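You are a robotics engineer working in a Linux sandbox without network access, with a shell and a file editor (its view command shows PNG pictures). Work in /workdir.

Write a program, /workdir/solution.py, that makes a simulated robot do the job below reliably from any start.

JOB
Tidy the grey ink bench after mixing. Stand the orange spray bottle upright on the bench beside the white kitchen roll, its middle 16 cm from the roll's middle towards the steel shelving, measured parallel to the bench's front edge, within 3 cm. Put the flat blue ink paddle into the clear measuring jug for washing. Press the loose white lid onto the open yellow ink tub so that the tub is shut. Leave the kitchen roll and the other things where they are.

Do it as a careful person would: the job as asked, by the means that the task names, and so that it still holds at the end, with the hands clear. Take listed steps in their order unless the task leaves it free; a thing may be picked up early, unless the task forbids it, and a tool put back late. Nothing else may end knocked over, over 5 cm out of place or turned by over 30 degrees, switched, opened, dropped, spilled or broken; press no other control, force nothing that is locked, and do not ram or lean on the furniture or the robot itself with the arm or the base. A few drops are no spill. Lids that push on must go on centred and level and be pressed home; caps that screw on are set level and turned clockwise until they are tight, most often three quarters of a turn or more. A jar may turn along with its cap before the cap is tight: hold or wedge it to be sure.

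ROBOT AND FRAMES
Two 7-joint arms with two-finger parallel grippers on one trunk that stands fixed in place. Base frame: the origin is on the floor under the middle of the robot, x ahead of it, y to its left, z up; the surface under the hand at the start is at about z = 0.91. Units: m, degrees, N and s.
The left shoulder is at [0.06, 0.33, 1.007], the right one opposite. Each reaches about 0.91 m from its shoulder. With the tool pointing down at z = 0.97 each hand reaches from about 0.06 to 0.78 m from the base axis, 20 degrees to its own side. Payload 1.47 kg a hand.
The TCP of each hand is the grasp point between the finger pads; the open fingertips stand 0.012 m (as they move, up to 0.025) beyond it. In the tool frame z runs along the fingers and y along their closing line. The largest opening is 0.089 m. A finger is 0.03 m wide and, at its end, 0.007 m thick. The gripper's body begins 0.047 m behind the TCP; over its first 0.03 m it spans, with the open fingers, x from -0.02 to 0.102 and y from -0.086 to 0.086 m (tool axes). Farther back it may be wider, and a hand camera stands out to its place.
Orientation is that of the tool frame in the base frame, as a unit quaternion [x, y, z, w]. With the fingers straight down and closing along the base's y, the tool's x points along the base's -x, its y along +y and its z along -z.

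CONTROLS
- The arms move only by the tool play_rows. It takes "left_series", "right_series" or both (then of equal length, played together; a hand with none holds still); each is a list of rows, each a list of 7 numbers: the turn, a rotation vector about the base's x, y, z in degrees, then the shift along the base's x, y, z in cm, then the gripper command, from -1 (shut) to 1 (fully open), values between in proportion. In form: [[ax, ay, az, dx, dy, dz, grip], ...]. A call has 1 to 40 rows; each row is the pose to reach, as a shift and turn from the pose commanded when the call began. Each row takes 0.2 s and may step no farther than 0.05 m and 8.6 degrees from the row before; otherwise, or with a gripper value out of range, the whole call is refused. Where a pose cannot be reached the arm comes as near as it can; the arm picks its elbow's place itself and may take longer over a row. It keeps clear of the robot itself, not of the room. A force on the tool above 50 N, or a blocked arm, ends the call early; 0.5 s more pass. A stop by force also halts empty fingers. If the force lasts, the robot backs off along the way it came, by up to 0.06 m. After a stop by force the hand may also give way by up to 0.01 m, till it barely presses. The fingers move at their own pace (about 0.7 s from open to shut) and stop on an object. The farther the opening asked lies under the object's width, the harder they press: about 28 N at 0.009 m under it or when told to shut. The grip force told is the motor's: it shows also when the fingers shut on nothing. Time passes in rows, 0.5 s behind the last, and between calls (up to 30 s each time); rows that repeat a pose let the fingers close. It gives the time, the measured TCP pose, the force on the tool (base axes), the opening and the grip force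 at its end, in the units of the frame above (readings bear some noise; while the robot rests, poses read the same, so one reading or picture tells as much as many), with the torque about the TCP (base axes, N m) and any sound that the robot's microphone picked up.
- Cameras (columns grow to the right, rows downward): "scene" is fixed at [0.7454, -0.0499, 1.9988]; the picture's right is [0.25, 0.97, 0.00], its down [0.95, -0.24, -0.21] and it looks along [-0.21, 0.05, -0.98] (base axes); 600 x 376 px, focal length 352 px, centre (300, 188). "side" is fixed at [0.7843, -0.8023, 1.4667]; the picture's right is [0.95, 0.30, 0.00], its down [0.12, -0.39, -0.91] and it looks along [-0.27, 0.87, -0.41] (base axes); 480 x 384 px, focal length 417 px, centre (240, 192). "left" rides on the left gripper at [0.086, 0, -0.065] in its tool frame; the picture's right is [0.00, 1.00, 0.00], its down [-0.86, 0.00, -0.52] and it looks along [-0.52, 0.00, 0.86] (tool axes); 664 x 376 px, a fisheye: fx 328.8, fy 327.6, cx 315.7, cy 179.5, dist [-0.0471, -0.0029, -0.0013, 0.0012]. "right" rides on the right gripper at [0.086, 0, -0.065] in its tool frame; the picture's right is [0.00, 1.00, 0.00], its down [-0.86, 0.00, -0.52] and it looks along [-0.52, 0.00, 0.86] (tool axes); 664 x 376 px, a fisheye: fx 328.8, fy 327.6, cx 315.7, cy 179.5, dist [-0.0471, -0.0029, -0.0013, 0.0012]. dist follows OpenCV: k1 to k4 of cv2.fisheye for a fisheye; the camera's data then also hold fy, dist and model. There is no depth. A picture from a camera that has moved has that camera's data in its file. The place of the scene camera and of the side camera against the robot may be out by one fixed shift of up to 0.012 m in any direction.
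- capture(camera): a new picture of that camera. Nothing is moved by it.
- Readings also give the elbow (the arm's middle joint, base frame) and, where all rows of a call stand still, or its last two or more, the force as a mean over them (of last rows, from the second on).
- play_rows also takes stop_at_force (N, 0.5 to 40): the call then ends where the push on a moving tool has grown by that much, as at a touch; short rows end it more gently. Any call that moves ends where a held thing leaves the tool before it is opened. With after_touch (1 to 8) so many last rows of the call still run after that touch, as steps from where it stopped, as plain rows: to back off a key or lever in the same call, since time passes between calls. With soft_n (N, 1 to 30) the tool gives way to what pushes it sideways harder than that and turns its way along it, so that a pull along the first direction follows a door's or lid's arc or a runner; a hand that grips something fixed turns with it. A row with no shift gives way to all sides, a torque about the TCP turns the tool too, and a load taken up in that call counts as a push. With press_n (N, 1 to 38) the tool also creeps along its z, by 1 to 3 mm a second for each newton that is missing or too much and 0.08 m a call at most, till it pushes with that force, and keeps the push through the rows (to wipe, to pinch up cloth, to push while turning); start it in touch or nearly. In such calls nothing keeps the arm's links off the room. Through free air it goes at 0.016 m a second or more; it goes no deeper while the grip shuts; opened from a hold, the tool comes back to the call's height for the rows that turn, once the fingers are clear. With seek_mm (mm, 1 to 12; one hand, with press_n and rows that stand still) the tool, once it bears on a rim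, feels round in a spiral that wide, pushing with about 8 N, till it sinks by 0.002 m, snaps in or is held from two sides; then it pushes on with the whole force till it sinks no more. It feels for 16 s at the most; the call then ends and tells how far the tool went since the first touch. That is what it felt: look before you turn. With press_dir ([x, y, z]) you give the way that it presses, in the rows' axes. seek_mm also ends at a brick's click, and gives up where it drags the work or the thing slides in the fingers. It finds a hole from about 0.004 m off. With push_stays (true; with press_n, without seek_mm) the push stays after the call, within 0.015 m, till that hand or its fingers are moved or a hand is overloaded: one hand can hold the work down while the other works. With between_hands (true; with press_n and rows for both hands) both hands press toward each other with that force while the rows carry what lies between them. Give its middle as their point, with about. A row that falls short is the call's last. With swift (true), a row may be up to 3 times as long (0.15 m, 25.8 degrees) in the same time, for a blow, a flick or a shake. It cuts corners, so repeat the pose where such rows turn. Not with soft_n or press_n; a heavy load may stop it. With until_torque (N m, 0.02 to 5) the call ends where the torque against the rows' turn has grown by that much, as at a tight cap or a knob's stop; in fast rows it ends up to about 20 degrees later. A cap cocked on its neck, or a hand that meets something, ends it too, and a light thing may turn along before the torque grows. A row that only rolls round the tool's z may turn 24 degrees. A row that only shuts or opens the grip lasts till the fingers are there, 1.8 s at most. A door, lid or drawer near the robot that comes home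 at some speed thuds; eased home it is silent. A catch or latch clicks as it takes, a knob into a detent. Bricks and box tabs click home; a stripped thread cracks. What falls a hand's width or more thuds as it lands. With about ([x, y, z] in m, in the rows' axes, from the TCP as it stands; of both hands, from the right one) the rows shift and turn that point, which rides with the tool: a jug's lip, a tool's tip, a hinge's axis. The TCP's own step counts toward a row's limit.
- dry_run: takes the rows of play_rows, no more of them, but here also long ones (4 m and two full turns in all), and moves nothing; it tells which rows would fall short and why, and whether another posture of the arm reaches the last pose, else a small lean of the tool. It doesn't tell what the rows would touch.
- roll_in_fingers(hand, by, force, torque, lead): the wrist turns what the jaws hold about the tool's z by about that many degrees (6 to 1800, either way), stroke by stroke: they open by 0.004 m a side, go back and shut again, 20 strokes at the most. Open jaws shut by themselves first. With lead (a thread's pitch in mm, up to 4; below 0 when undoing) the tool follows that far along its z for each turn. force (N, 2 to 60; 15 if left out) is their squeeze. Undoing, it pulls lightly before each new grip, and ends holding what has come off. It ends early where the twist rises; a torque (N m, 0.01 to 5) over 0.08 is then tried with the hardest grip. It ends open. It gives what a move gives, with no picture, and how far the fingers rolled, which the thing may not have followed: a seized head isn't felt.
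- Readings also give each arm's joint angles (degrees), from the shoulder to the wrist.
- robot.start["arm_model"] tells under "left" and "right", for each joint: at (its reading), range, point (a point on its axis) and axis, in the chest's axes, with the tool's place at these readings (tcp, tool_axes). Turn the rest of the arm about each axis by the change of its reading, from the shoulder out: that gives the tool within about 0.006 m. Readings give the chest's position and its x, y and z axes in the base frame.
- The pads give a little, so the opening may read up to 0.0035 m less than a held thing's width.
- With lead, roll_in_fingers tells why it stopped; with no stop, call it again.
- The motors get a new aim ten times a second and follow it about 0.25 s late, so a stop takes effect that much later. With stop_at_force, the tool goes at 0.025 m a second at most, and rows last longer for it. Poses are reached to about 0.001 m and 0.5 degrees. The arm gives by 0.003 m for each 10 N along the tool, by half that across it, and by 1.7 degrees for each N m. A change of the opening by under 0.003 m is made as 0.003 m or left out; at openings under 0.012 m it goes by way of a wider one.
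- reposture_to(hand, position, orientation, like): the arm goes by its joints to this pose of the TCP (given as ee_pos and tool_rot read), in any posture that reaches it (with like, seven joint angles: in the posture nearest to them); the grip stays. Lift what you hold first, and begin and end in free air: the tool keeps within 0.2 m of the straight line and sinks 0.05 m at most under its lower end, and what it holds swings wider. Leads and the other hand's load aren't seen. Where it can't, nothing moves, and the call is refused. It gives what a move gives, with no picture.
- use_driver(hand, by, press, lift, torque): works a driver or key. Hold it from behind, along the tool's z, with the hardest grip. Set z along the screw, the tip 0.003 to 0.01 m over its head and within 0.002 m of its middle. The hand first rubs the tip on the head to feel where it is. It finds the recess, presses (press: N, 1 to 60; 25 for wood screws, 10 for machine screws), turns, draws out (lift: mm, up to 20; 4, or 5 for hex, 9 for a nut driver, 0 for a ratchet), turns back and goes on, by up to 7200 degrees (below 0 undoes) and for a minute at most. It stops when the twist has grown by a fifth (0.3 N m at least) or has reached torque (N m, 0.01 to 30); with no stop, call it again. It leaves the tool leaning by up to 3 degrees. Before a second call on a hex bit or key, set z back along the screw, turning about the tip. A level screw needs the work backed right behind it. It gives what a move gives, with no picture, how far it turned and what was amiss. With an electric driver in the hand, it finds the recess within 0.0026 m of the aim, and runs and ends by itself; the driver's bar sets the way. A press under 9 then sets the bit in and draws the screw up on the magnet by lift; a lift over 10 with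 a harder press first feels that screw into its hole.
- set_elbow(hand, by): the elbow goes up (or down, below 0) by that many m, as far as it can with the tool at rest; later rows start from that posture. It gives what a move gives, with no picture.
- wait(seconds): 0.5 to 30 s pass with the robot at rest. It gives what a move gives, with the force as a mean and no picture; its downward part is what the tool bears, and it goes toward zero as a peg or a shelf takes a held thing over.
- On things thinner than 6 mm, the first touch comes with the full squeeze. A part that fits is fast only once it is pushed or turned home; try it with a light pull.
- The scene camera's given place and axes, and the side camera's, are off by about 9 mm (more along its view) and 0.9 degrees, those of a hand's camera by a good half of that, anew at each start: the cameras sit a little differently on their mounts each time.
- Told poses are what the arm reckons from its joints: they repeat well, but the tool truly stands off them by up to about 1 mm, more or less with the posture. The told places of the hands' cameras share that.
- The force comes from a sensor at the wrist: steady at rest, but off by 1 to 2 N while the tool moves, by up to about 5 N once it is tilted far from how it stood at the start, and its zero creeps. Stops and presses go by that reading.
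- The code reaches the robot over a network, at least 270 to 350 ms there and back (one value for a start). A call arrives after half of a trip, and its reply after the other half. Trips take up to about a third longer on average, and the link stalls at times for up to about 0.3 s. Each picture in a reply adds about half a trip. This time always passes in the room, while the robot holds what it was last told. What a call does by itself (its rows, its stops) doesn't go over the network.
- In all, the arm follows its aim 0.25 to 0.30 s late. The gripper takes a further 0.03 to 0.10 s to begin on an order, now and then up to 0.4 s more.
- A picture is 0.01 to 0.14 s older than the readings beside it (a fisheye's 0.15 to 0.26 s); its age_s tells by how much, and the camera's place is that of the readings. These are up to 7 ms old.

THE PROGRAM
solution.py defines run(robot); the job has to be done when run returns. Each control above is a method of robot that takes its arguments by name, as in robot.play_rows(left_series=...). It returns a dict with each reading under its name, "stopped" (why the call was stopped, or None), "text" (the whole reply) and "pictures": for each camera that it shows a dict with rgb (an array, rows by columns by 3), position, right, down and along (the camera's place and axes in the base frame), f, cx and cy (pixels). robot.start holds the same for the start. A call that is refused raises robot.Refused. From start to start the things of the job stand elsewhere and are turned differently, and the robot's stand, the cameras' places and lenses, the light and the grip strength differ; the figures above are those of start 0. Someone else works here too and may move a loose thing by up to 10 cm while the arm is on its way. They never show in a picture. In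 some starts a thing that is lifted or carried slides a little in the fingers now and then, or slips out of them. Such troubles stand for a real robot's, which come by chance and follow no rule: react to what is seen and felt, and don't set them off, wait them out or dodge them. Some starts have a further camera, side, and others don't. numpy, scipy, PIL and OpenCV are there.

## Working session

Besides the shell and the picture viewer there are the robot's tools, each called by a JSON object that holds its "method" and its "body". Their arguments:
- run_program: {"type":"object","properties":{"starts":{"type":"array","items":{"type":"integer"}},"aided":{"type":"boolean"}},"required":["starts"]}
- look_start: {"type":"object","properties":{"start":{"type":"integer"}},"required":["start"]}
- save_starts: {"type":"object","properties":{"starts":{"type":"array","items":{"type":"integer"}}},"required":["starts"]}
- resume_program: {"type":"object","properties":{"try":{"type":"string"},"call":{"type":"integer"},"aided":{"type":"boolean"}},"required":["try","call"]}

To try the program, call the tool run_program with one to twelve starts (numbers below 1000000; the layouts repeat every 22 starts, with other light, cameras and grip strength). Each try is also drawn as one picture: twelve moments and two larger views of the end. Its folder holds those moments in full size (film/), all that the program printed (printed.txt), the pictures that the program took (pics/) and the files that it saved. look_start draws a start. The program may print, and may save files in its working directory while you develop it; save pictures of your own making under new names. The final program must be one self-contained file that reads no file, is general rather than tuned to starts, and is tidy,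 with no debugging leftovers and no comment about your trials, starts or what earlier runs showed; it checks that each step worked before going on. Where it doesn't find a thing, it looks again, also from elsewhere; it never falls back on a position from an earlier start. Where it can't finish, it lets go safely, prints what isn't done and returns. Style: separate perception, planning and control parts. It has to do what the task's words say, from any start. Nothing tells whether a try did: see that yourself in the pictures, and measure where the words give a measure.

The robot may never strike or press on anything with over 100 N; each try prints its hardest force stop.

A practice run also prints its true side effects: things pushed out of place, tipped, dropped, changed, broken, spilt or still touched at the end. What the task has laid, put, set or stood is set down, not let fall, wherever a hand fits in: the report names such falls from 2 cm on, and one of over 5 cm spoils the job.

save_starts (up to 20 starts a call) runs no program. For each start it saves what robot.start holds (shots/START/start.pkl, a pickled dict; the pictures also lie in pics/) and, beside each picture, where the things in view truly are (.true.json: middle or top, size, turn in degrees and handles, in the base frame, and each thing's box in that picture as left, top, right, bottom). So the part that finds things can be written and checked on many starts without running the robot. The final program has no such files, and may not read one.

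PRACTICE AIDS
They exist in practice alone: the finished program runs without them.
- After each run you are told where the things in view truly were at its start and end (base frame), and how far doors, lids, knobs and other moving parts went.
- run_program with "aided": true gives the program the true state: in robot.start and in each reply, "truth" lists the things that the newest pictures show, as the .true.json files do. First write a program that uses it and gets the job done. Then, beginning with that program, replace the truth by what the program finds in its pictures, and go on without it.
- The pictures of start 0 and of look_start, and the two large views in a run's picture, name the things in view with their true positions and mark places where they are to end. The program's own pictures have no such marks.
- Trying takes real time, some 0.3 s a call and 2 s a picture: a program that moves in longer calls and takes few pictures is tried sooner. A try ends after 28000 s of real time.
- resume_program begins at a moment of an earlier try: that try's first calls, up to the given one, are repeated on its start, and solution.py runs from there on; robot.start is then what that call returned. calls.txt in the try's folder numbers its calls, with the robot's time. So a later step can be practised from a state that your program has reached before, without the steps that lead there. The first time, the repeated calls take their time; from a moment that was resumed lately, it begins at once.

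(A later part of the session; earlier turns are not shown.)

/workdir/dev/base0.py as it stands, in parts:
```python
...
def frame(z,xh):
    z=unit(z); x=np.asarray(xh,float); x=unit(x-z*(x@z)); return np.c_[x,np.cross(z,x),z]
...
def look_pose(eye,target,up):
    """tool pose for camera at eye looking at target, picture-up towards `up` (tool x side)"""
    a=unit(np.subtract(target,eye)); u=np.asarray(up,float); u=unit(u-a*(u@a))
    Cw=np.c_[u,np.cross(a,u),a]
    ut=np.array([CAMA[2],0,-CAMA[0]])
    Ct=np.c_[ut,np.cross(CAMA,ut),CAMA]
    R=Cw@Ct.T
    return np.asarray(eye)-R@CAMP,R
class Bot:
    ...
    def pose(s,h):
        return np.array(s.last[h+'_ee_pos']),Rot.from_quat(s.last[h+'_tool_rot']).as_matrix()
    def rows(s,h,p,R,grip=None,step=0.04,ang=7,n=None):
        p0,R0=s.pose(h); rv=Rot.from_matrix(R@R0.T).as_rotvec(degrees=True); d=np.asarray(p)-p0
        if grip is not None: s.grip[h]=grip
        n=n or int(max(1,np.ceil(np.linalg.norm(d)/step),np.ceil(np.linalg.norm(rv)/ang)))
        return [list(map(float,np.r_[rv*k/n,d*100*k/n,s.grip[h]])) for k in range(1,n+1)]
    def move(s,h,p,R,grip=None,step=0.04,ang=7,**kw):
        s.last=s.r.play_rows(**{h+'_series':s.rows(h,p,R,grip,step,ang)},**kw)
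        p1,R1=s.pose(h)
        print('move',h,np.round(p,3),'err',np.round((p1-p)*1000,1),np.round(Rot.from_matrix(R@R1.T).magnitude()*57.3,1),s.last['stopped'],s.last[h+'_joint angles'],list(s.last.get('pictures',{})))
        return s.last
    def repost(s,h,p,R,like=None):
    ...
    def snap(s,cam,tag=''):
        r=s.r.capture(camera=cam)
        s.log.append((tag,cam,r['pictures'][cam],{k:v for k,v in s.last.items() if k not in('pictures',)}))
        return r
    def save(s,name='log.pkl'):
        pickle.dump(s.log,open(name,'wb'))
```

```bash
cd /workdir; ls runs/003_start0 runs/003_start0/*/ | head -80; cut -c1-1500 runs/003_start0/printed.txt | head -90; cat runs/003_start0/calls.txt | cut -c1-200 | head
```

```text
runs/003_start0:
calls.txt
film
film.png
log.pkl
pics
printed.txt
solution.py

runs/003_start0/film/:
00_0s.png
01_7s.png
02_8s.png
03_14s.png
04_22s.png
05_29s.png
06_34s.png
07_39s.png
08_46s.png
09_51s.png
10_57s.png
11_58s.png

runs/003_start0/pics/:
000_left.json
000_left.png
000_right.json
000_right.png
000_scene.json
000_scene.png
000_side.json
000_side.png
002_left.json
002_left.png
007_right.json
007_right.png
008_scene.json
008_scene.png
009_side.json
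009_side.png
011_right.json
011_right.png
014_right.json
014_right.png
015_left.json
015_left.png
017_right.json
017_right.png
020_right.json
020_right.png
024_left.json
024_left.png
026_left.json
026_left.png
028_left.json
028_left.png
031_left.json
031_left.png
034_left.json
034_left.png
036_left.json
036_left.png
040_right.json
040_right.png
043_right.json
043_right.png
045_right.json
045_right.png
048_right.json
048_right.png
['Refused', 'start']
[{'name': 'small spray bottle', 'centre': [0.826, -0.002, 0.932], 'size': [0.099, 0.052, 0.225], 'yaw': 105.0, 'tilt': 95, 'foot_top_z': [0.895, 0.969]}, {'name': 'ink bench worktop', 'top': [0.638, 0.05, 0.91], 'size': [1.292, 0.596], 'yaw': -90.0}, {'name': 'blue ink paddle', 'centre': [0.363, 0.08, 0.916], 'size': [0.25, 0.044, 0.012], 'yaw': 90.0, 'tilt': 0, 'foot_top_z': [0.91, 0.922]}, {'name': 'measuring jug', 'centre': [0.717, -0.242, 0.982], 'size': [0.173, 0.12, 0.145], 'yaw': 179.0, 'tilt': 0, 'foot_top_z': [0.91, 1.055], 'handles': [[0.637, -0.241, 0.99]]}, {'name': 'yellow ink tub', 'centre': [0.391, -0.145, 0.964], 'size': [0.122, 0.122, 0.107], 'yaw': -159.0, 'tilt': 0, 'foot_top_z': [0.91, 1.017]}, {'name': 'yellow ink tub lid', 'centre': [0.478, 0.07, 0.915], 'size': [0.13, 0.13, 0.01], 'yaw': 90.0, 'tilt': 0, 'foot_top_z': [0.91, 0.919]}, {'name': 'sponge', 'centre': [0.55, -0.37, 0.926], 'corners': [[0.52, -0.325, 0.913], [0.52, -0.415, 0.913], [0.58, -0.415, 0.913], [0.58, -0.325, 0.939]], 'top_z': 0.942}, {'name': 'scrubbing brush', 'centre': [0.637, -0.014, 0.952], 'size': [0.163, 0.063, 0.084], 'yaw': 89.0, 'tilt': 0, 'foot_top_z': [0.91, 0.994], 'handles': [[0.637, -0.023, 0.985]]}, {'name': 'mixing cup', 'centre': [0.45, -0.5, 0.955], 'size': [0.089, 0.087, 0.09], 'yaw': 90.0, 'tilt': 0, 'foot_top_z':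 [0.91, 1.0]}, {'name': 'kitchen roll', 'centre': [0.652, 0.391, 1.025], 'size': [0.112, 0.112, 0.23], 'yaw': 90.0, 'tilt': 0, 'foot_top_z': [0.91, 1.14]
move left [0.369 0.182 1.266] err [0.1 0.3 0. ] 0.2 None [33.1, -13.4, -5.6, 79.6, -1.3, 113.7, -153.0] []
time_s: 1.2
left_ee_pos: [0.3689, 0.1818, 1.2662]
left_tool_rot: [0.001, 1.0, -0.001, 0.0]
left_force: [0.3, 0.0, 0.1]
left_ft_torque: [0.0, 0.04, 0.01]
left_gripper_width: 0.0887
left_finger_force: 0.1
left_joint angles: [33.1, -13.4, -5.6, 79.6, -1.3, 113.7, -153.0]
left_elbow: [0.0491, 0.3429, 1.3039]
right_ee_pos: [0.3443, -0.1872, 1.246]
right_tool_rot: [0.001, 1.0, -0.001, 0.001]
right_force: [0.0, 0.1, 0.1]
right_ft_torque: [-0.02, 0.0, 0.0]
right_gripper_width: 0.0887
right_finger_force: 0.0
right_joint angles: [76.4, -25.7, -30.6, 89.1, -14.0, 112.8, -137.0]
right_elbow: [0.066, -0.42, 1.2909]
left joints allow a turn about the tool's z of: [20.0, -340.0]
chest position: [0.0001, 0.0001, 1.0071]
chest axes: [[1.0, 0.0, -0.0001], [0.0, 1.0, 0.0], [0.0001, 0.0, 1.0]]
dict_keys(['stopped', 'text', 'time_s', 'left_ee_pos', 'left_tool_rot', 'left_force', 'left_ft_torque', 'left_gripper_width', 'left_finger_force', 'left_joint angles', 'left_elbow', 'right_ee_pos', 'right_tool_rot', 'right_force', 'right_ft_torque', 'right_gripper_width', 'right_finger_force', 'right_joint angles', 'right_elbow', "left joints allow a turn about the tool's z of", 'chest position', 'chest axes', 'truth', 'pictures'])
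taken
dict_keys(['stopped', 'text', 'taken', 'truth', 'pictures'])
{'stopped': None, 'text': 'left hand would fall short: row 1, 2 (row 1: the arm is stretched; short by 0.149 m and 0.0 degrees; no clear posture reaches the last pose from here)', 'left hand would fall short': 'row 1, 2 (row 1: the arm is stretched; short by 0.149 m and 0.0 degrees; no clear posture reaches the last pose from here)', 'truth': [{'name': 'small spray bottle', 'centre': [0.826, -0.002, 0.932], 'size': [0.099, 0.052, 0.225], 'yaw': 105.0, 'tilt': 95, 'foot_top_z': [0.895, 0.969]}, {'name': 'ink bench worktop', 'top': [0.638, 0.05, 0.91], 'size': [1.292, 0.596], 'yaw': -90.0}, {'name': 'blue ink paddle', 'centre': [0.363, 0.08, 0.916], 'size': [0.25, 0.044, 0.012], 'yaw': 90.0, 'tilt': 0, 'foot_top_z': [0.91, 0.922]}, {'name': 'measuring jug', 'centre': [0.717, -0.242, 0.982], 'size': [0.173, 0.12, 0.145], 'yaw': 179.0, 'tilt': 0, 'foot_top_z': [0.91, 1.055], 'handles': [[0.637, -0.241, 0.99]]}, {'name': 'yellow ink tub', 'centre': [0.391, -0.145, 0.964], 'size': [0.122, 0.122, 0.107], 'yaw': -159.0, 'tilt': 0, 'foot_top_z': [0.91, 1.017]}, {'name': 'yellow ink tub lid', 'centre': [0.478, 0.07, 0.915], 'size': [0.13, 0.13, 0.01], 'yaw': 90.0, 'tilt': 0, 'foot_top_z': [0.91, 0.919]}, {'name': 'sponge', 'centre': [0.55, -0.37, 0.926], 'corners': [[0.52, -0.325, 0.913], [0.52, -0.415, 0.913], [0.58, -0.415, 0.913], [0.58, -0.325, 0.939]], 'top_z': 0.942}, {'name': 'kitchen roll', 'centre': [0.652, 0.391, 1.025], 'size': [0.112, 0.112, 0.23], 'yaw': 90.0, 'tilt': 0, '
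repost left [0.45 0.12 1.2 ] err [ 0.  -0.7 -0.3] None [22.0, -0.7, 6.3, 78.9, 0.1, 102.0, 28.0] 6.7
refused it found no way there; nothing moved
move left [0.45 0.12 1.2 ] err [-0.2  0.9  0.4] 0.5 None [20.7, -1.2, 7.5, 79.3, -0.1, 101.7, 118.6] []
move left [0.45 0.12 1.2 ] err [ 0.2  0.  -0.5] 0.5 None [20.8, -0.6, 7.5, 78.7, 0.0, 102.2, 118.4] []
move left [0.45 0.12 1.2 ] err [-0.1 -0.1 -0.1] 0.4 None [20.6, -0.7, 7.5, 78.8, 0.4, 102.2, 28.0] []
move left [0.45 0.12 1.2 ] err [0.2 0.  0.6] 0.3 None [20.6, -0.7, 7.4, 78.7, 0.3, 102.1, -61.9] []
repost right [ 0.3  -0.4   1.25] err [ 0.4  0.1 -0.3] None [-36.2, -32.0, 10.2, 96.7, 6.0, 114.7, -24.8] 26.3
repost left [0.438 0.07  1.   ] err [ 0.1 -0.1 -0.1] None [-29.4, -44.6, 64.0, 138.8, 34.5, 39.9, 13.7] 28.9
repost left [0.343 0.08  1.028] err [-0.6 -0.4 -0. ] None [-7.3, -47.7, 45.3, 140.4, 24.0, 59.2, 22.9] 31.0
repost left [ 0.369 -0.117  1.126] err [ 0.1 -0.5  0. ] None [36.0, -3.9, 24.6, 102.9, -17.3, 60.8, 69.0] 33.5
repost left [0.68  0.035 1.085] err [0.  0.5 0.1] None [29.6, 12.4, -6.7, 104.0, -89.5, 11.3, 104.1] 36.6
repost left [0.705 0.124 1.068] err [-0.  -0.1 -0.2] None [-10.9, 30.4, 11.8, 94.5, -84.5, -41.0, 58.0] 39.2
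repost left [0.507 0.322 1.255] err [-0.2 -0.2  0.1] None [4.7, -38.6, 2.1, 131.1, -35.6, 35.6, 31.4] 42.4
repost left [0.3  0.35 1.25] err [-0.2  0.5  0.4] None [-2.6, -32.7, -1.1, 97.7, -0.7, 114.8, -3.6] 45.5
repost right [ 0.651 -0.248  1.196] err [0.3 0.  0.1] None [6.8, -2.4, 2.5, 97.5, -6.4, 48.3, 12.6] 48.0
repost right [ 0.546 -0.284  1.147] err [-0.3  0.5 -0.2] None [21.4, -30.3, -9.5, 150.8, 26.8, -10.3, -22.2] 50.8
repost right [ 0.636 -0.39   1.118] err [-0.   0.2 -0.4] None [88.7, -59.5, -85.0, 104.5, 8.7, 49.1, -77.8] 53.8
repost right [ 0.693 -0.06   1.134] err [ 0.1 -0.1 -0.1] None [78.1, 17.1, -57.6, 105.9, 24.7, 8.7, 2.3] 57.2
1 1.2 s play_rows
2 1.6 s capture
3 2.0 s dry_run
4 6.7 s reposture_to
5 7.3 s capture
6 7.9 s capture
7 8.4 s capture
8 12.1 s play_rows
9 12.4 s capture
10 13.8 s play_rows
```

View /workdir/runs/003_start0/film.png

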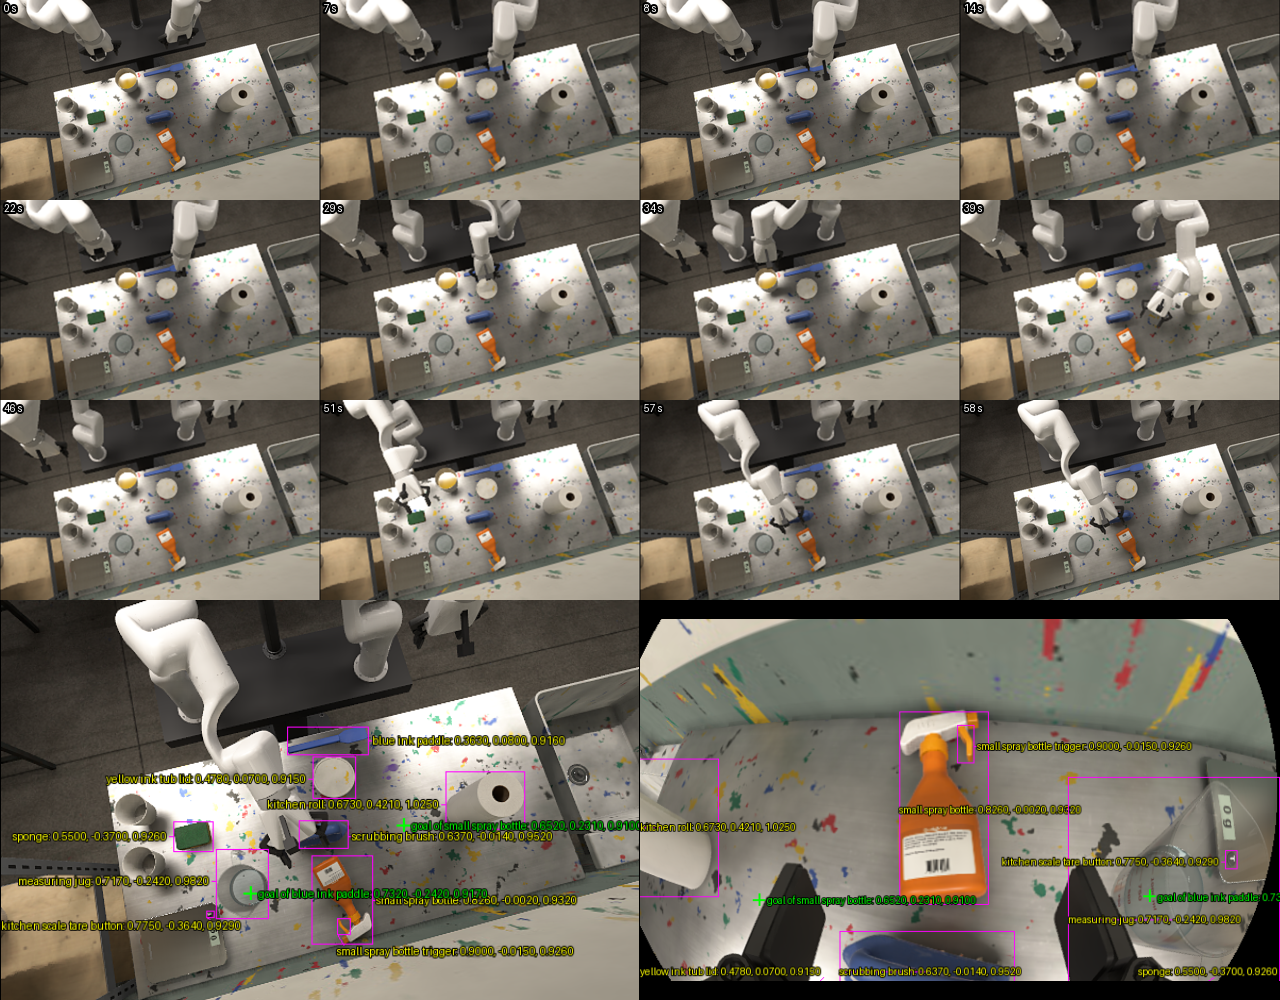

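```bash
cd /workdir; cat > dev/mont.py <<'E'
import sys
from PIL import Image
def mont(files,out,cols=3,scale=1):
    ims=[Image.open(f).convert('RGB') for f in files]
    ims=[i.resize((int(i.width*scale),int(i.height*scale)),Image.LANCZOS) for i in ims]
    w=max(i.width for i in ims); h=max(i.height for i in ims)
    W=Image.new('RGB',(w*min(cols,len(ims)),h*((len(ims)+cols-1)//cols)))
    for k,i in enumerate(ims): W.paste(i,(w*(k%cols),h*(k//cols)))
    W.save(out)
if __name__=='__main__':
    mont(sys.argv[4:],sys.argv[1],int(sys.argv[2]),float(sys.argv[3]))
E
cd runs/003_start0/pics; python3 /workdir/dev/mont.py /workdir/dev/a.png 3 1 024_left.png 026_left.png 028_left.png 031_left.png 034_left.png 036_left.png 040_right.png 043_right.png 045_right.png; python3 /workdir/dev/mont.py /workdir/dev/b.png 3 1 009_side.png 011_right.png 015_left.png
```

```text
(no output)
```

View /workdir/dev/a.png

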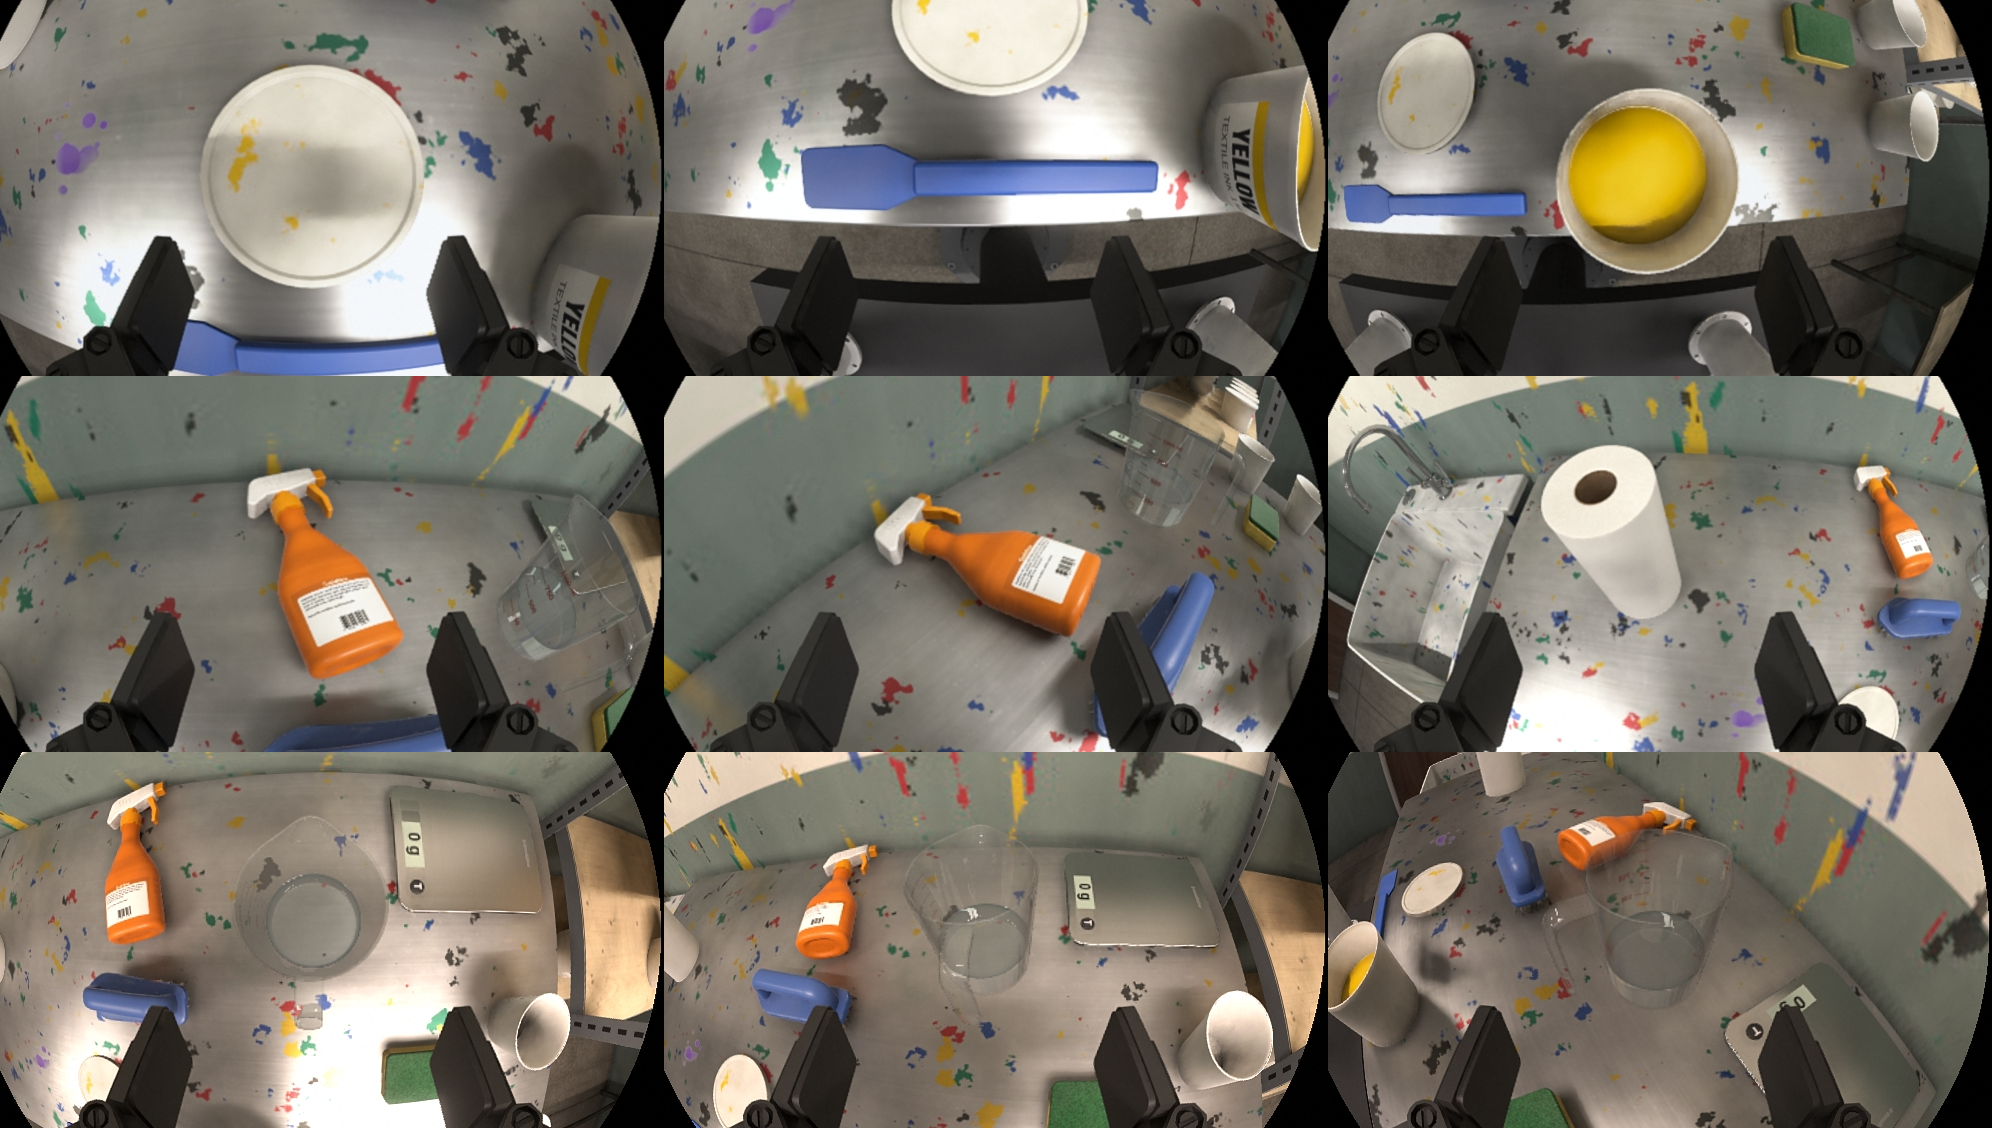

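View /workdir/dev/b.png

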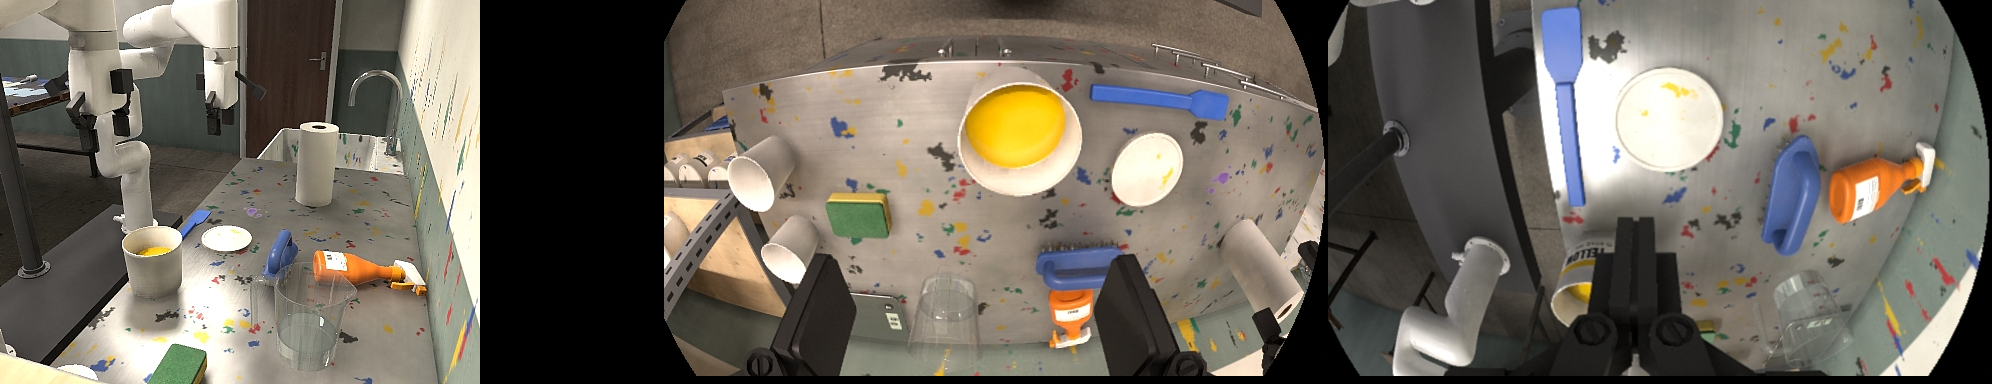

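```bash
cd /workdir; cat > dev/k0.py <<'E'
import pickle, numpy as np
from scipy.spatial.transform import Rotation as Rot
np.set_printoptions(precision=4,suppress=True,linewidth=150)
for s in (0,7):
  d=pickle.load(open(f'shots/{s}/start.pkl','rb'))
  for h in ('left','right'):
    m=d['arm_model'][h]
    P=np.array(m['point']);A=np.array(m['axis']);tcp=np.array(m['tcp']);T=np.array(m['tool_axes']).T
    for i in range(7):
        R=Rot.from_rotvec(-A[i]/np.linalg.norm(A[i])*np.radians(m['at'][i])).as_matrix()
        P[i+1:]=(P[i+1:]-P[i])@R.T+P[i]; A[i+1:]=A[i+1:]@R.T; tcp=R@(tcp-P[i])+P[i]; T=R@T
    print(h);print(np.c_[P,A]);print(tcp);print(T)
E
python3 dev/k0.py
```

```text
left
[[ 0.06    0.33    0.      0.      0.     -1.    ]
 [ 0.06    0.33    0.      0.      1.      0.    ]
 [ 0.06    0.33    0.293  -0.     -0.     -1.    ]
 [ 0.1125  0.33    0.293   0.      1.      0.    ]
 [ 0.035   0.33    0.6355 -0.     -0.     -1.    ]
 [ 0.035   0.33    0.6355  0.0001  1.      0.    ]
 [-0.041   0.33    0.7324 -0.      0.     -1.    ]]
[-0.041   0.33    0.8822]
[[-1.     -0.0001  0.    ]
 [ 0.0001 -1.     -0.    ]
 [ 0.     -0.      1.    ]]
right
[[ 0.06   -0.33    0.      0.      0.      1.    ]
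 [ 0.06   -0.33    0.      0.0001  1.      0.    ]
 [ 0.06   -0.33    0.293  -0.     -0.0001  1.    ]
 [ 0.1125 -0.3301  0.293   0.0001  1.     -0.    ]
 [ 0.035  -0.33    0.6355 -0.0001  0.      1.    ]
 [ 0.035  -0.33    0.6355  0.0001  1.     -0.0001]
 [-0.041  -0.3299  0.7326 -0.0002  0.0001  1.    ]]
[-0.041  -0.3299  0.8823]
[[-1.     -0.0001 -0.0002]
 [ 0.0001 -1.      0.0001]
 [-0.0002  0.0001  1.    ]]
left
[[ 0.06    0.33    0.      0.      0.     -1.    ]
 [ 0.06    0.33    0.     -0.0001  1.      0.    ]
 [ 0.06    0.33    0.293   0.0001 -0.     -1.    ]
 [ 0.1125  0.33    0.293   0.      1.     -0.0001]
 [ 0.0348  0.33    0.6355  0.0001 -0.0001 -1.    ]
 [ 0.0348  0.33    0.6355  0.0001  1.     -0.0001]
 [-0.0412  0.33    0.7325  0.0002 -0.0001 -1.    ]]
[-0.0413  0.3301  0.8823]
[[-1.     -0.0002 -0.0002]
 [ 0.0002 -1.      0.0001]
 [-0.0002  0.0001  1.    ]]
right
[[ 0.06   -0.33    0.      0.      0.      1.    ]
 [ 0.06   -0.33    0.     -0.      1.0001  0.    ]
 [ 0.06   -0.33    0.293  -0.0001  0.      1.    ]
 [ 0.1125 -0.33    0.293  -0.0001  1.     -0.    ]
 [ 0.0349 -0.33    0.6354 -0.0001  0.      1.    ]
 [ 0.0349 -0.33    0.6354 -0.0001  1.     -0.0001]
 [-0.0411 -0.33    0.7324 -0.      0.      1.    ]]
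[-0.041  -0.33    0.8822]
[[-1.      0.0001 -0.    ]
 [-0.0001 -1.      0.    ]
 [-0.      0.      1.    ]]
```

```bash
cd /workdir; cat > dev/geo.py <<'E'
import numpy as np, cv2, pickle
from scipy.spatial.transform import Rotation as Rot
np.set_printoptions(precision=4,suppress=True,linewidth=170)
def unit(v):
    v=np.asarray(v,float); return v/np.linalg.norm(v,axis=-1,keepdims=True)
class View:
    def __init__(s,pic):
        s.rgb=np.ascontiguousarray(pic['rgb']); s.pos=np.array(pic['position'],float)
        U,_,V=np.linalg.svd(np.c_[pic['right'],pic['down'],pic['along']]); s.R=U@V
        s.f=np.array([pic['f'],pic.get('fy',pic['f'])]); s.c=np.array([pic['cx'],pic['cy']])
        s.k=np.array(pic['dist']) if pic.get('model')=='fisheye' else None
    def project(s,P):
        c=(np.asarray(P)-s.pos)@s.R
        if s.k is None: return c[...,:2]/np.maximum(c[...,2:],1e-3)*s.f+s.c
        r=np.hypot(c[...,0],c[...,1])+1e-12; t=np.arctan2(r,c[...,2]); t2=t*t
        d=t*(1+t2*(s.k[0]+t2*(s.k[1]+t2*(s.k[2]+t2*s.k[3]))))
        return c[...,:2]*(d/r)[...,None]*s.f+s.c
    def rays(s,uv):
        m=(np.asarray(uv,float)-s.c)/s.f
        if s.k is None: return unit(np.concatenate([m,np.ones_like(m[...,:1])],-1))@s.R.T
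        d=np.linalg.norm(m,axis=-1)+1e-12; t=d.copy()
        for _ in range(8):
            t2=t*t; t=d/(1+t2*(s.k[0]+t2*(s.k[1]+t2*(s.k[2]+t2*s.k[3]))))
        return np.concatenate([m*(np.sin(t)/d)[...,None],np.cos(t)[...,None]],-1)@s.R.T
    def on_plane(s,uv,z):
        d=s.rays(uv); return s.pos+d*((z-s.pos[2])/d[...,2:])
class Kin:
    def __init__(s,m,chest):
        P=np.array(m['point'])+chest;A=unit(m['axis']);tcp=np.array(m['tcp'])+chest;T=np.array(m['tool_axes']).T
        for i in range(7):
            R=Rot.from_rotvec(-A[i]*np.radians(m['at'][i])).as_matrix()
            P[i+1:]=(P[i+1:]-P[i])@R.T+P[i]; A[i+1:]=A[i+1:]@R.T; tcp=R@(tcp-P[i])+P[i]; T=R@T
        s.P,s.A,s.tcp,s.T=P,A,tcp,T
    def frames(s,q):
        R=np.eye(3);p=s.P[0].copy();out=[]
        for i in range(7):
            if i: p=p+R@(s.P[i]-s.P[i-1])
            R=R@Rot.from_rotvec(s.A[i]*np.radians(q[i])).as_matrix(); out.append((p,R))
        out.append((p+R@(s.tcp-s.P[6]),R@s.T)); return out
def draw_sphere(img,v,c,r,col,k=1):
    d=unit(c-v.pos); a=unit(np.cross(d,[0.1,0.2,1])); b=np.cross(d,a); t=np.linspace(0,6.283,24)
    if d@v.R[:,2]<0.2: return
    uv=v.project(c+r*(np.outer(np.cos(t),a)+np.outer(np.sin(t),b)))
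    cv2.polylines(img,[np.int32((uv+0.5)*k*16-8)],True,col,1,cv2.LINE_AA,4)
E
cat > dev/e2.py <<'E'
def run(robot):
    b=Bot(robot)
    D=frame([0,0,-1],[1,0,0])
    b.repost('left',[0.48,0.30,1.25],D,like=[0,0,0,90,0,90,0])
    b.repost('right',[0.48,-0.30,1.25],D,like=[0,0,0,90,0,90,0])
    b.snap('scene');b.snap('side')
    p,R=look_pose([0.42,-0.15,1.52],[0.42,0.30,1.40],[0,0,1])
    b.repost('right',p,R,like=[-45,-10,0,70,90,-30,0]) or b.repost('right',p,R)
    b.snap('right','arm')
    b.repost('left',[0.75,0.30,1.30],frame([1,0,0],[0,0,1]),like=[0,0,0,130,0,-40,0])
    b.snap('right','arm');b.snap('scene');b.snap('side')
    b.repost('left',[0.45,0.20,1.30],D,like=[0,0,0,90,0,90,0])
    p,R=look_pose([0.45,-0.10,1.42],[0.45,0.20,1.40],[0,0,1])
    b.repost('right',p,R)
    b.snap('right','side')
    for x,g in (([0,1,0],1),([0,1,0],0),([0,1,0],-1),([1,0,0],-1),([0,-1,0],-1),([0,-1,0],1)):
        b.move('left',[0.45,0.20,1.30],frame([0,0,-1],x),grip=g)
        if g<1: print(robot.wait(seconds=0.6)['left_gripper_width'])
        b.snap('right',str((x,g)))
    b.repost('right',[0.48,-0.30,1.25],D,like=[0,0,0,90,0,90,0])
    b.repost('left',[0.48,0.30,1.25],D,like=[0,0,0,90,0,90,0])
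    p,R=look_pose([0.42,0.15,1.52],[0.42,-0.30,1.40],[0,0,1])
    b.repost('left',p,R,like=[-45,-10,0,70,90,-30,0]) or b.repost('left',p,R)
    b.snap('left','arm')
    b.repost('right',[0.75,-0.30,1.30],frame([1,0,0],[0,0,1]),like=[0,0,0,130,0,-40,0])
    b.snap('left','arm');b.snap('scene');b.snap('side')
    b.save()
E
cat dev/base0.py dev/e2.py > solution.py
```

```text
(no output)
```

{"method": "run_program", "body": {"starts": [0], "aided": true}}

```text
start 0: the program ran to its end; ended at 55 s after 39 calls; force stops 0; side effects: none; picture: runs/004_start0/film.png
truly, at the start (base frame, m): small spray bottle middle [0.826, -0.002, 0.932], turned 105.0 degrees; ink bench worktop top [0.638, 0.05, 0.91], turned -90.0 degrees; blue ink paddle middle [0.363, 0.08, 0.916], turned 90.0 degrees; measuring jug middle [0.717, -0.242, 0.982], turned 179.0 degrees; yellow ink tub middle [0.391, -0.145, 0.964], turned -159.0 degrees; yellow ink tub lid middle [0.478, 0.07, 0.915], turned 90.0 degrees; sponge middle [0.55, -0.37, 0.926]; scrubbing brush middle [0.637, -0.014, 0.952], turned 89.0 degrees; mixing cup middle [0.45, -0.5, 0.955], turned 90.0 degrees; kitchen roll middle [0.652, 0.391, 1.025], turned 90.0 degrees
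truly, at the end (base frame, m): small spray bottle middle [0.826, -0.002, 0.932], turned 105.0 degrees; ink bench worktop top [0.638, 0.05, 0.91], turned -90.0 degrees; blue ink paddle middle [0.363, 0.08, 0.916], turned 90.0 degrees; measuring jug middle [0.717, -0.242, 0.982], turned 179.0 degrees; yellow ink tub middle [0.391, -0.145, 0.964], turned -159.0 degrees; kitchen roll middle [0.652, 0.391, 1.025], turned 90.0 degrees; yellow ink tub lid middle [0.478, 0.07, 0.915], turned 90.0 degrees; kitchen scale middle [0.83, -0.45, 0.919], turned -180.0 degrees; mixing cup middle [0.6, -0.5, 0.955], turned 90.0 degrees; sponge middle [0.55, -0.37, 0.926]
truly, parts that move: kitchen scale tare button slides from 0 (shut) to 2 (open) mm: -0 at the start, -0 to -0 on the way, -0 at the end
repost left [0.48 0.3  1.25] err [-0.2  0.6  0.1] None [13.2, 0.5, -9.4, 68.0, 0.2, 111.6, 4.0] 3.9
repost right [ 0.48 -0.3   1.25] err [-0.4  0.  -0.3] None [12.8, 0.2, -8.9, 68.5, 0.2, 111.3, 4.2] 7.7
refused it found no way there; nothing moved
refused it found no way there; nothing moved
repost left [0.75 0.3  1.3 ] err [-0.2  0.1 -0.7] None [59.8, 18.6, -62.2, 82.2, 143.4, 1.8, -127.1] 13.8
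repost left [0.45 0.2  1.3 ] err [-0.4  0.1  0.1] None [24.8, 8.8, -8.2, 46.7, 1.5, 124.5, 17.4] 19.5
refused it found no way there; nothing moved
move left [0.45 0.2  1.3 ] err [ 0.3 -0.4  0.1] 0.2 None [29.0, 9.4, -14.0, 46.0, 2.7, 124.9, 107.0] []
move left [0.45 0.2  1.3 ] err [0.5 0.7 0.1] 0.2 None [28.9, 9.4, -14.0, 46.0, 2.7, 124.9, 106.8] []
0.0444
move left [0.45 0.2  1.3 ] err [-0.7  0.2 -0.2] 0.5 None [29.4, 8.0, -13.8, 48.1, 2.2, 123.6, 106.7] []
0.0
move left [0.45 0.2  1.3 ] err [ 0.7 -0.6 -0.2] 0.2 None [23.6, 9.1, -6.7, 46.3, 1.3, 124.6, 17.8] []
0.0
move left [0.45 0.2  1.3 ] err [-0.6 -0.3 -0.2] 0.1 None [18.0, 8.6, 0.6, 47.0, 0.0, 124.3, -71.4] []
0.0
move left [0.45 0.2  1.3 ] err [0.  0.6 0.1] 0.2 None [17.9, 8.7, 0.6, 46.7, 0.0, 124.4, -71.5] []
repost right [ 0.48 -0.3   1.25] err [-0.4  0.1 -0.4] None [12.8, 0.2, -8.9, 68.5, 0.2, 111.3, 4.1] 45.8
repost left [0.48 0.3  1.25] err [-0.2  0.5  0.6] None [12.2, 0.4, -8.1, 68.1, -0.2, 111.5, 4.2] 48.4
refused it found no way there; nothing moved
refused it found no way there; nothing moved
repost right [ 0.75 -0.3   1.3 ] err [0.5 0.2 0. ] None [61.2, 19.4, -64.2, 82.5, 142.8, 2.6, -125.4] 53.5
```

```bash
cd /workdir; cat > dev/kin1.py <<'E'
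class Kin:
    def __init__(s,m,chest):
        P=np.array(m['point'])+chest;A=np.array([unit(a) for a in m['axis']]);tcp=np.array(m['tcp'])+chest;T=np.array(m['tool_axes']).T
        for i in range(7):
            R=Rot.from_rotvec(-A[i]*np.radians(m['at'][i])).as_matrix()
            P[i+1:]=(P[i+1:]-P[i])@R.T+P[i]; A[i+1:]=A[i+1:]@R.T; tcp=R@(tcp-P[i])+P[i]; T=R@T
        s.P,s.A,s.tcp,s.T=P,A,tcp,Rot.from_matrix(T).as_matrix(); s.lim=np.radians(m['range'])
        s.K=np.array([np.cross(np.eye(3),a) for a in A]); s.K2=s.K@s.K
    def fk(s,q):
        n=len(q);Rs=np.empty((n,8,3,3));ps=np.empty((n,8,3));R=np.eye(3);p=s.P[0]
        for i in range(7):
            if i: p=p+R@(s.P[i]-s.P[i-1])
            R=R@(np.eye(3)+np.sin(q[:,i,None,None])*s.K[i]+(1-np.cos(q[:,i,None,None]))*s.K2[i])
            Rs[:,i]=R;ps[:,i]=p
        ps[:,7]=p+R@(s.tcp-s.P[6]);Rs[:,7]=R@s.T
        return ps,Rs
    def ik(s,p,R,q,it=60):
        q=np.array(q,float)
        for _ in range(it):
            ps,Rs=s.fk(q); ax=np.einsum('nijk,ik->nij',Rs[:,:7],s.A)
            e=np.c_[p-ps[:,7],0.25*Rot.from_matrix(R@Rs[:,7].transpose(0,2,1)).as_rotvec()]
            J=np.concatenate([np.cross(ax,ps[:,7:]-ps[:,:7]),0.25*ax],2)
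            dq=(J@np.linalg.solve(J.transpose(0,2,1)@J+1e-4*np.eye(6),e[...,None]))[...,0]
            dq*=np.minimum(1,0.3/(np.abs(dq).max(1,keepdims=True)+1e-9))
            q=np.clip(q+dq,s.lim[:,0]+0.05,s.lim[:,1]-0.05)
        return q,np.linalg.norm(e,axis=1)
def solve(k,p,R,pref=(0,0,0,90,0,60,0),w=(0.3,0.3,1,0.3,1,0.3,0.3)):
    rng=np.random.default_rng(0); q0=np.radians(pref)+rng.normal(size=(60,7))*0.6*np.linspace(0,1.5,60)[:,None]
    q,e=k.ik(np.array(p),R,q0); c=(((np.degrees(q)-pref)*w)**2).sum(1)+1e9*(e>1e-3)
    i=c.argmin(); return np.degrees(q[i]) if e[i]<1e-3 else None
E
cat > dev/t.py <<'E'
exec(open('/workdir/dev/base0.py').read()); exec(open('/workdir/dev/kin1.py').read())
np.set_printoptions(precision=1,suppress=True,linewidth=170)
d=pickle.load(open('/workdir/shots/0/start.pkl','rb'))
K={h:Kin(d['arm_model'][h],np.array(d['chest position'])) for h in('left','right')}
print(solve(K['left'],[0.75,0.30,1.30],frame([1,0,0],[0,0,1])))
for eye,tg in (([0.42,-0.15,1.52],[0.42,0.30,1.40]),([0.42,-0.10,1.35],[0.42,0.30,1.40]),([0.45,-0.05,1.30],[0.45,0.30,1.30]),([0.55,0.0,1.30],[0.45,0.30,1.30])):
    p,R=look_pose(eye,tg,[0,0,1]); print(p*100,solve(K['right'],p,R))
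    p,R=look_pose(eye,tg,[1,0,0]); print(p*100,solve(K['right'],p,R))
E
python3 dev/t.py
```

```text
[ 12.    9.5  -7.  103.5  13.2 -23.4 -11. ]
[ 42.   -6.3 145.6] [122.5 -73.  -45.5 115.3   0.1  18.5 -45.4]
[ 38.   -5.3 149.4] [ 69.  -36.9 -19.1 101.5   2.7  37.2  68. ]
[ 42.    0.4 132.3] [ -8.8  18.7  36.5 112.6 -54.  -91.   41.1]
[ 38.   -0.1 136.2] [ 83.2 -42.9 -26.9 139.9   7.2 -17.5  68.5]
[ 45.   5. 126.] [ 13.1  26.   13.6 105.5 -55.3 -90.6  40.9]
[ 41.   5. 130.] [ 92.5 -33.4 -37.2 138.2   3.5 -21.   67.2]
[ 51.8   9.5 126. ] [ 165.1 -112.1  -53.7   99.   -19.3   32.3  -69.3]
[ 48.1   8.2 130. ] [129.1 -50.6 -63.6 118.4  20.7   0.1  25.5]
```

```bash
cd /workdir; cat > dev/e3.py <<'E'
def run(robot):
    np.set_printoptions(precision=3,suppress=True,linewidth=170)
    b=Bot(robot); d=robot.start
    K={h:Kin(d['arm_model'][h],np.array(d['chest position'])) for h in('left','right')}
    def go(h,p,R,**kw):
        q=solve(K[h],p,R,**kw); print('want',None if q is None else q.round(1))
        return b.repost(h,p,R,like=q)
    D=frame([0,0,-1],[1,0,0])
    go('left',[0.48,0.40,1.28],D)
    go('right',[0.40,-0.30,1.28],D)
    go('right',*look_pose([0.42,-0.10,1.35],[0.42,0.30,1.40],[1,0,0]),pref=(80,-40,-25,140,0,-17,68))
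    b.snap('right','arm')
    go('left',[0.75,0.35,1.30],frame([1,0,0],[0,0,1]))
    b.snap('right','arm');b.snap('scene');b.snap('side')
    go('left',[0.45,0.28,1.24],D)
    go('right',*look_pose([0.45,-0.05,1.35],[0.45,0.28,1.35],[1,0,0]),pref=(80,-40,-25,140,0,-17,68))
    b.snap('right','side')
    for x,g in (([0,1,0],1),([0,1,0],0),([0,1,0],-1),([1,0,0],-1),([0,-1,0],-1),([0,-1,0],1)):
        b.move('left',[0.45,0.28,1.24],frame([0,0,-1],x),grip=g)
        if g<1: b.last=robot.wait(seconds=0.6)
        b.snap('right',str((x,g)))
    go('right',[0.48,-0.40,1.28],D)
    go('left',[0.40,0.30,1.28],D)
    go('left',*look_pose([0.42,0.10,1.35],[0.42,-0.30,1.40],[1,0,0]),pref=(80,-40,-25,140,0,-17,68))
    b.snap('left','arm')
    go('right',[0.75,-0.35,1.30],frame([1,0,0],[0,0,1]))
    b.snap('left','arm');b.snap('scene');b.snap('side')
    go('left',[0.40,0.30,1.28],D)
    # path following
    go('right',[0.48,-0.30,1.28],D)
    for t,p in ((20,[0.55,-0.3,1.25]),(40,[0.62,-0.25,1.22]),(60,[0.7,-0.2,1.22]),(75,[0.75,-0.2,1.22]),(90,[0.78,-0.2,1.22]),(90,[0.78,-0.05,1.22]),(60,[0.78,-0.05,1.22]),(30,[0.6,-0.05,1.22]),(0,[0.48,-0.3,1.28])):
        R=Rot.from_euler('y',-t,degrees=True).as_matrix()@D
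        q=np.radians([b.last['right_joint angles']]); p0,R0=b.pose('right')
        for r in b.rows('right',p,R):
            q,e=K['right'].ik(p0+np.array(r[3:6])/100,Rot.from_rotvec(r[:3],degrees=True).as_matrix()@R0,q,8)
        print('pred',np.degrees(q[0]).round(1))
        b.move('right',p,R)
    b.save()
E
cat dev/base0.py dev/kin1.py dev/e3.py > solution.py
```

```text
(no output)
```

{"method": "run_program", "body": {"starts": [0], "aided": true}}

```text
start 0: the program ran to its end; ended at 76 s after 46 calls; force stops 0; side effects: none; picture: runs/005_start0/film.png
truly, at the start (base frame, m): small spray bottle middle [0.826, -0.002, 0.932], turned 105.0 degrees; ink bench worktop top [0.638, 0.05, 0.91], turned -90.0 degrees; blue ink paddle middle [0.363, 0.08, 0.916], turned 90.0 degrees; measuring jug middle [0.717, -0.242, 0.982], turned 179.0 degrees; yellow ink tub middle [0.391, -0.145, 0.964], turned -159.0 degrees; yellow ink tub lid middle [0.478, 0.07, 0.915], turned 90.0 degrees; sponge middle [0.55, -0.37, 0.926]; scrubbing brush middle [0.637, -0.014, 0.952], turned 89.0 degrees; mixing cup middle [0.45, -0.5, 0.955], turned 90.0 degrees; kitchen roll middle [0.652, 0.391, 1.025], turned 90.0 degrees
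truly, at the end (base frame, m): small spray bottle middle [0.826, -0.002, 0.932], turned 105.0 degrees; ink bench worktop top [0.638, 0.05, 0.91], turned -90.0 degrees; blue ink paddle middle [0.363, 0.08, 0.916], turned 90.0 degrees; measuring jug middle [0.717, -0.242, 0.982], turned 179.0 degrees; yellow ink tub middle [0.391, -0.145, 0.964], turned -159.0 degrees; sponge middle [0.55, -0.37, 0.926]; kitchen roll middle [0.652, 0.391, 1.025], turned 90.0 degrees; mixing cup middle [0.45, -0.5, 0.955], turned 90.0 degrees; mixing cup middle [0.6, -0.5, 0.955], turned 90.0 degrees; yellow ink tub lid middle [0.478, 0.07, 0.915], turned 90.0 degrees
truly, parts that move: kitchen scale tare button slides from 0 (shut) to 2 (open) mm: -0 at the start, -0 to -0 on the way, -0 at the end; small spray bottle trigger turns from 0 (shut) to 20 (open) degrees: -0 at the start, -0 to -0 on the way, -0 at the end
 108.7, 7.6] []
move left [0.45 0.28 1.24] err [ 0.4  0.7 -0.1] 0.2 None [14.2, -6.6, -6.2, 77.9, -0.7, 108.9, -82.4] []
move left [0.45 0.28 1.24] err [ 0.2 -0.6  0. ] 0.2 None [14.3, -6.6, -6.1, 77.9, -0.7, 108.9, -82.1] []
want [ -8.9   7.4  -0.7  53.2   0.1 119.4  -9.5]
repost right [ 0.48 -0.4   1.28] err [-0.3  0.   0.4] None [-0.8, 7.5, -10.6, 53.0, 1.5, 119.6, -10.6] 44.4
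want [  4.3 -11.4   0.6  74.9   0.1 116.5   4.9]
repost left [0.4  0.3  1.28] err [-0.3  0.1 -0.1] None [6.3, -11.5, -1.0, 74.9, -0.1, 116.5, 5.3] 47.2
want [ 81.7 -42.3 -27.6 140.    0.1 -17.5  75.4]
refused it found no way there; nothing moved
want [ -7.1   9.3   3.4 103.8  -9.4 -23.3   8.1]
repost right [ 0.75 -0.35  1.3 ] err [ 0.   1.5 -0.2] None [64.6, 21.7, -74.6, 87.8, 129.9, 10.8, -109.3] 52.0
want [  4.3 -11.4   0.6  74.9   0.1 116.5   4.9]
repost left [0.4  0.3  1.28] err [-0.2  0.1  0. ] None [6.3, -11.4, -1.0, 74.9, -0.2, 116.5, 5.2] 54.6
want [  3.5   6.1   0.7  55.   -0.1 119.    4.1]
repost right [ 0.48 -0.3   1.28] err [-0.4 -0.3  0.2] None [6.4, 6.0, -3.0, 55.0, 0.6, 119.0, 4.0] 58.3
pred [ 7.  -6.6 -2.5 83.7 -1.8 82.9  4.4]
move right [ 0.55 -0.3   1.25] err [0.  0.4 0.2] 0.7 None [7.0, -6.5, -2.2, 83.5, -2.4, 83.1, 4.3] []
pred [  8.4  -9.4   1.6 102.9  -8.4  47.3  13.5]
move right [ 0.62 -0.25  1.22] err [ 0.5  0.5 -0.5] 0.1 None [8.2, -9.4, 1.8, 102.9, -8.3, 47.3, 13.5] []
pred [  6.    0.3   5.9 103.9 -32.9  19.3  37.4]
move right [ 0.7  -0.2   1.22] err [ 0.  -0.3 -0.2] 0.4 None [6.2, 0.2, 5.7, 103.9, -32.4, 19.5, 37.3] []
pred [  9.3   9.9  -2.7  94.4 -82.5   6.3  84.6]
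move right [ 0.75 -0.2   1.22] err [ 0.1 -0.1  0.3] 0.2 None [9.3, 9.9, -2.7, 94.3, -83.8, 6.4, 85.8] []
pred [   9.9   15.6    0.    86.5 -140.2   15.6  141.3]
move right [ 0.78 -0.2   1.22] err [ 0.  -0.7  0.8] 0.2 None [8.6, 15.6, 1.4, 86.4, -140.7, 15.5, 141.2] []
pred [  21.7   24.1    3.4   78.3 -116.    27.9  117.4]
move right [ 0.78 -0.05  1.22] err [ 0.   0.7 -0.6] 0.2 None [20.5, 24.2, 5.1, 78.4, -116.4, 28.3, 117.0] []
pred [ 12.6  29.3  19.5  64.3 -52.1  40.   51.5]
move right [ 0.78 -0.05  1.22] err [-0.4 -0.3  0.5] 0.3 None [12.1, 29.4, 20.6, 64.0, -52.8, 40.7, 51.6] []
pred [  6.9  11.2  31.4  73.4 -24.2  73.1  38.7]
move right [ 0.6  -0.05  1.22] err [-0.1  0.6 -0.8] 0.4 None [8.3, 10.8, 29.6, 74.0, -23.7, 72.4, 38.4] []
pred [-11.    6.3  17.7  54.9  -2.2 119.    5.6]
move right [ 0.48 -0.3   1.28] err [ 0.1 -1.1  0.3] 0.4 None [-10.0, 6.3, 16.2, 54.8, -1.7, 119.1, 5.7] []
```

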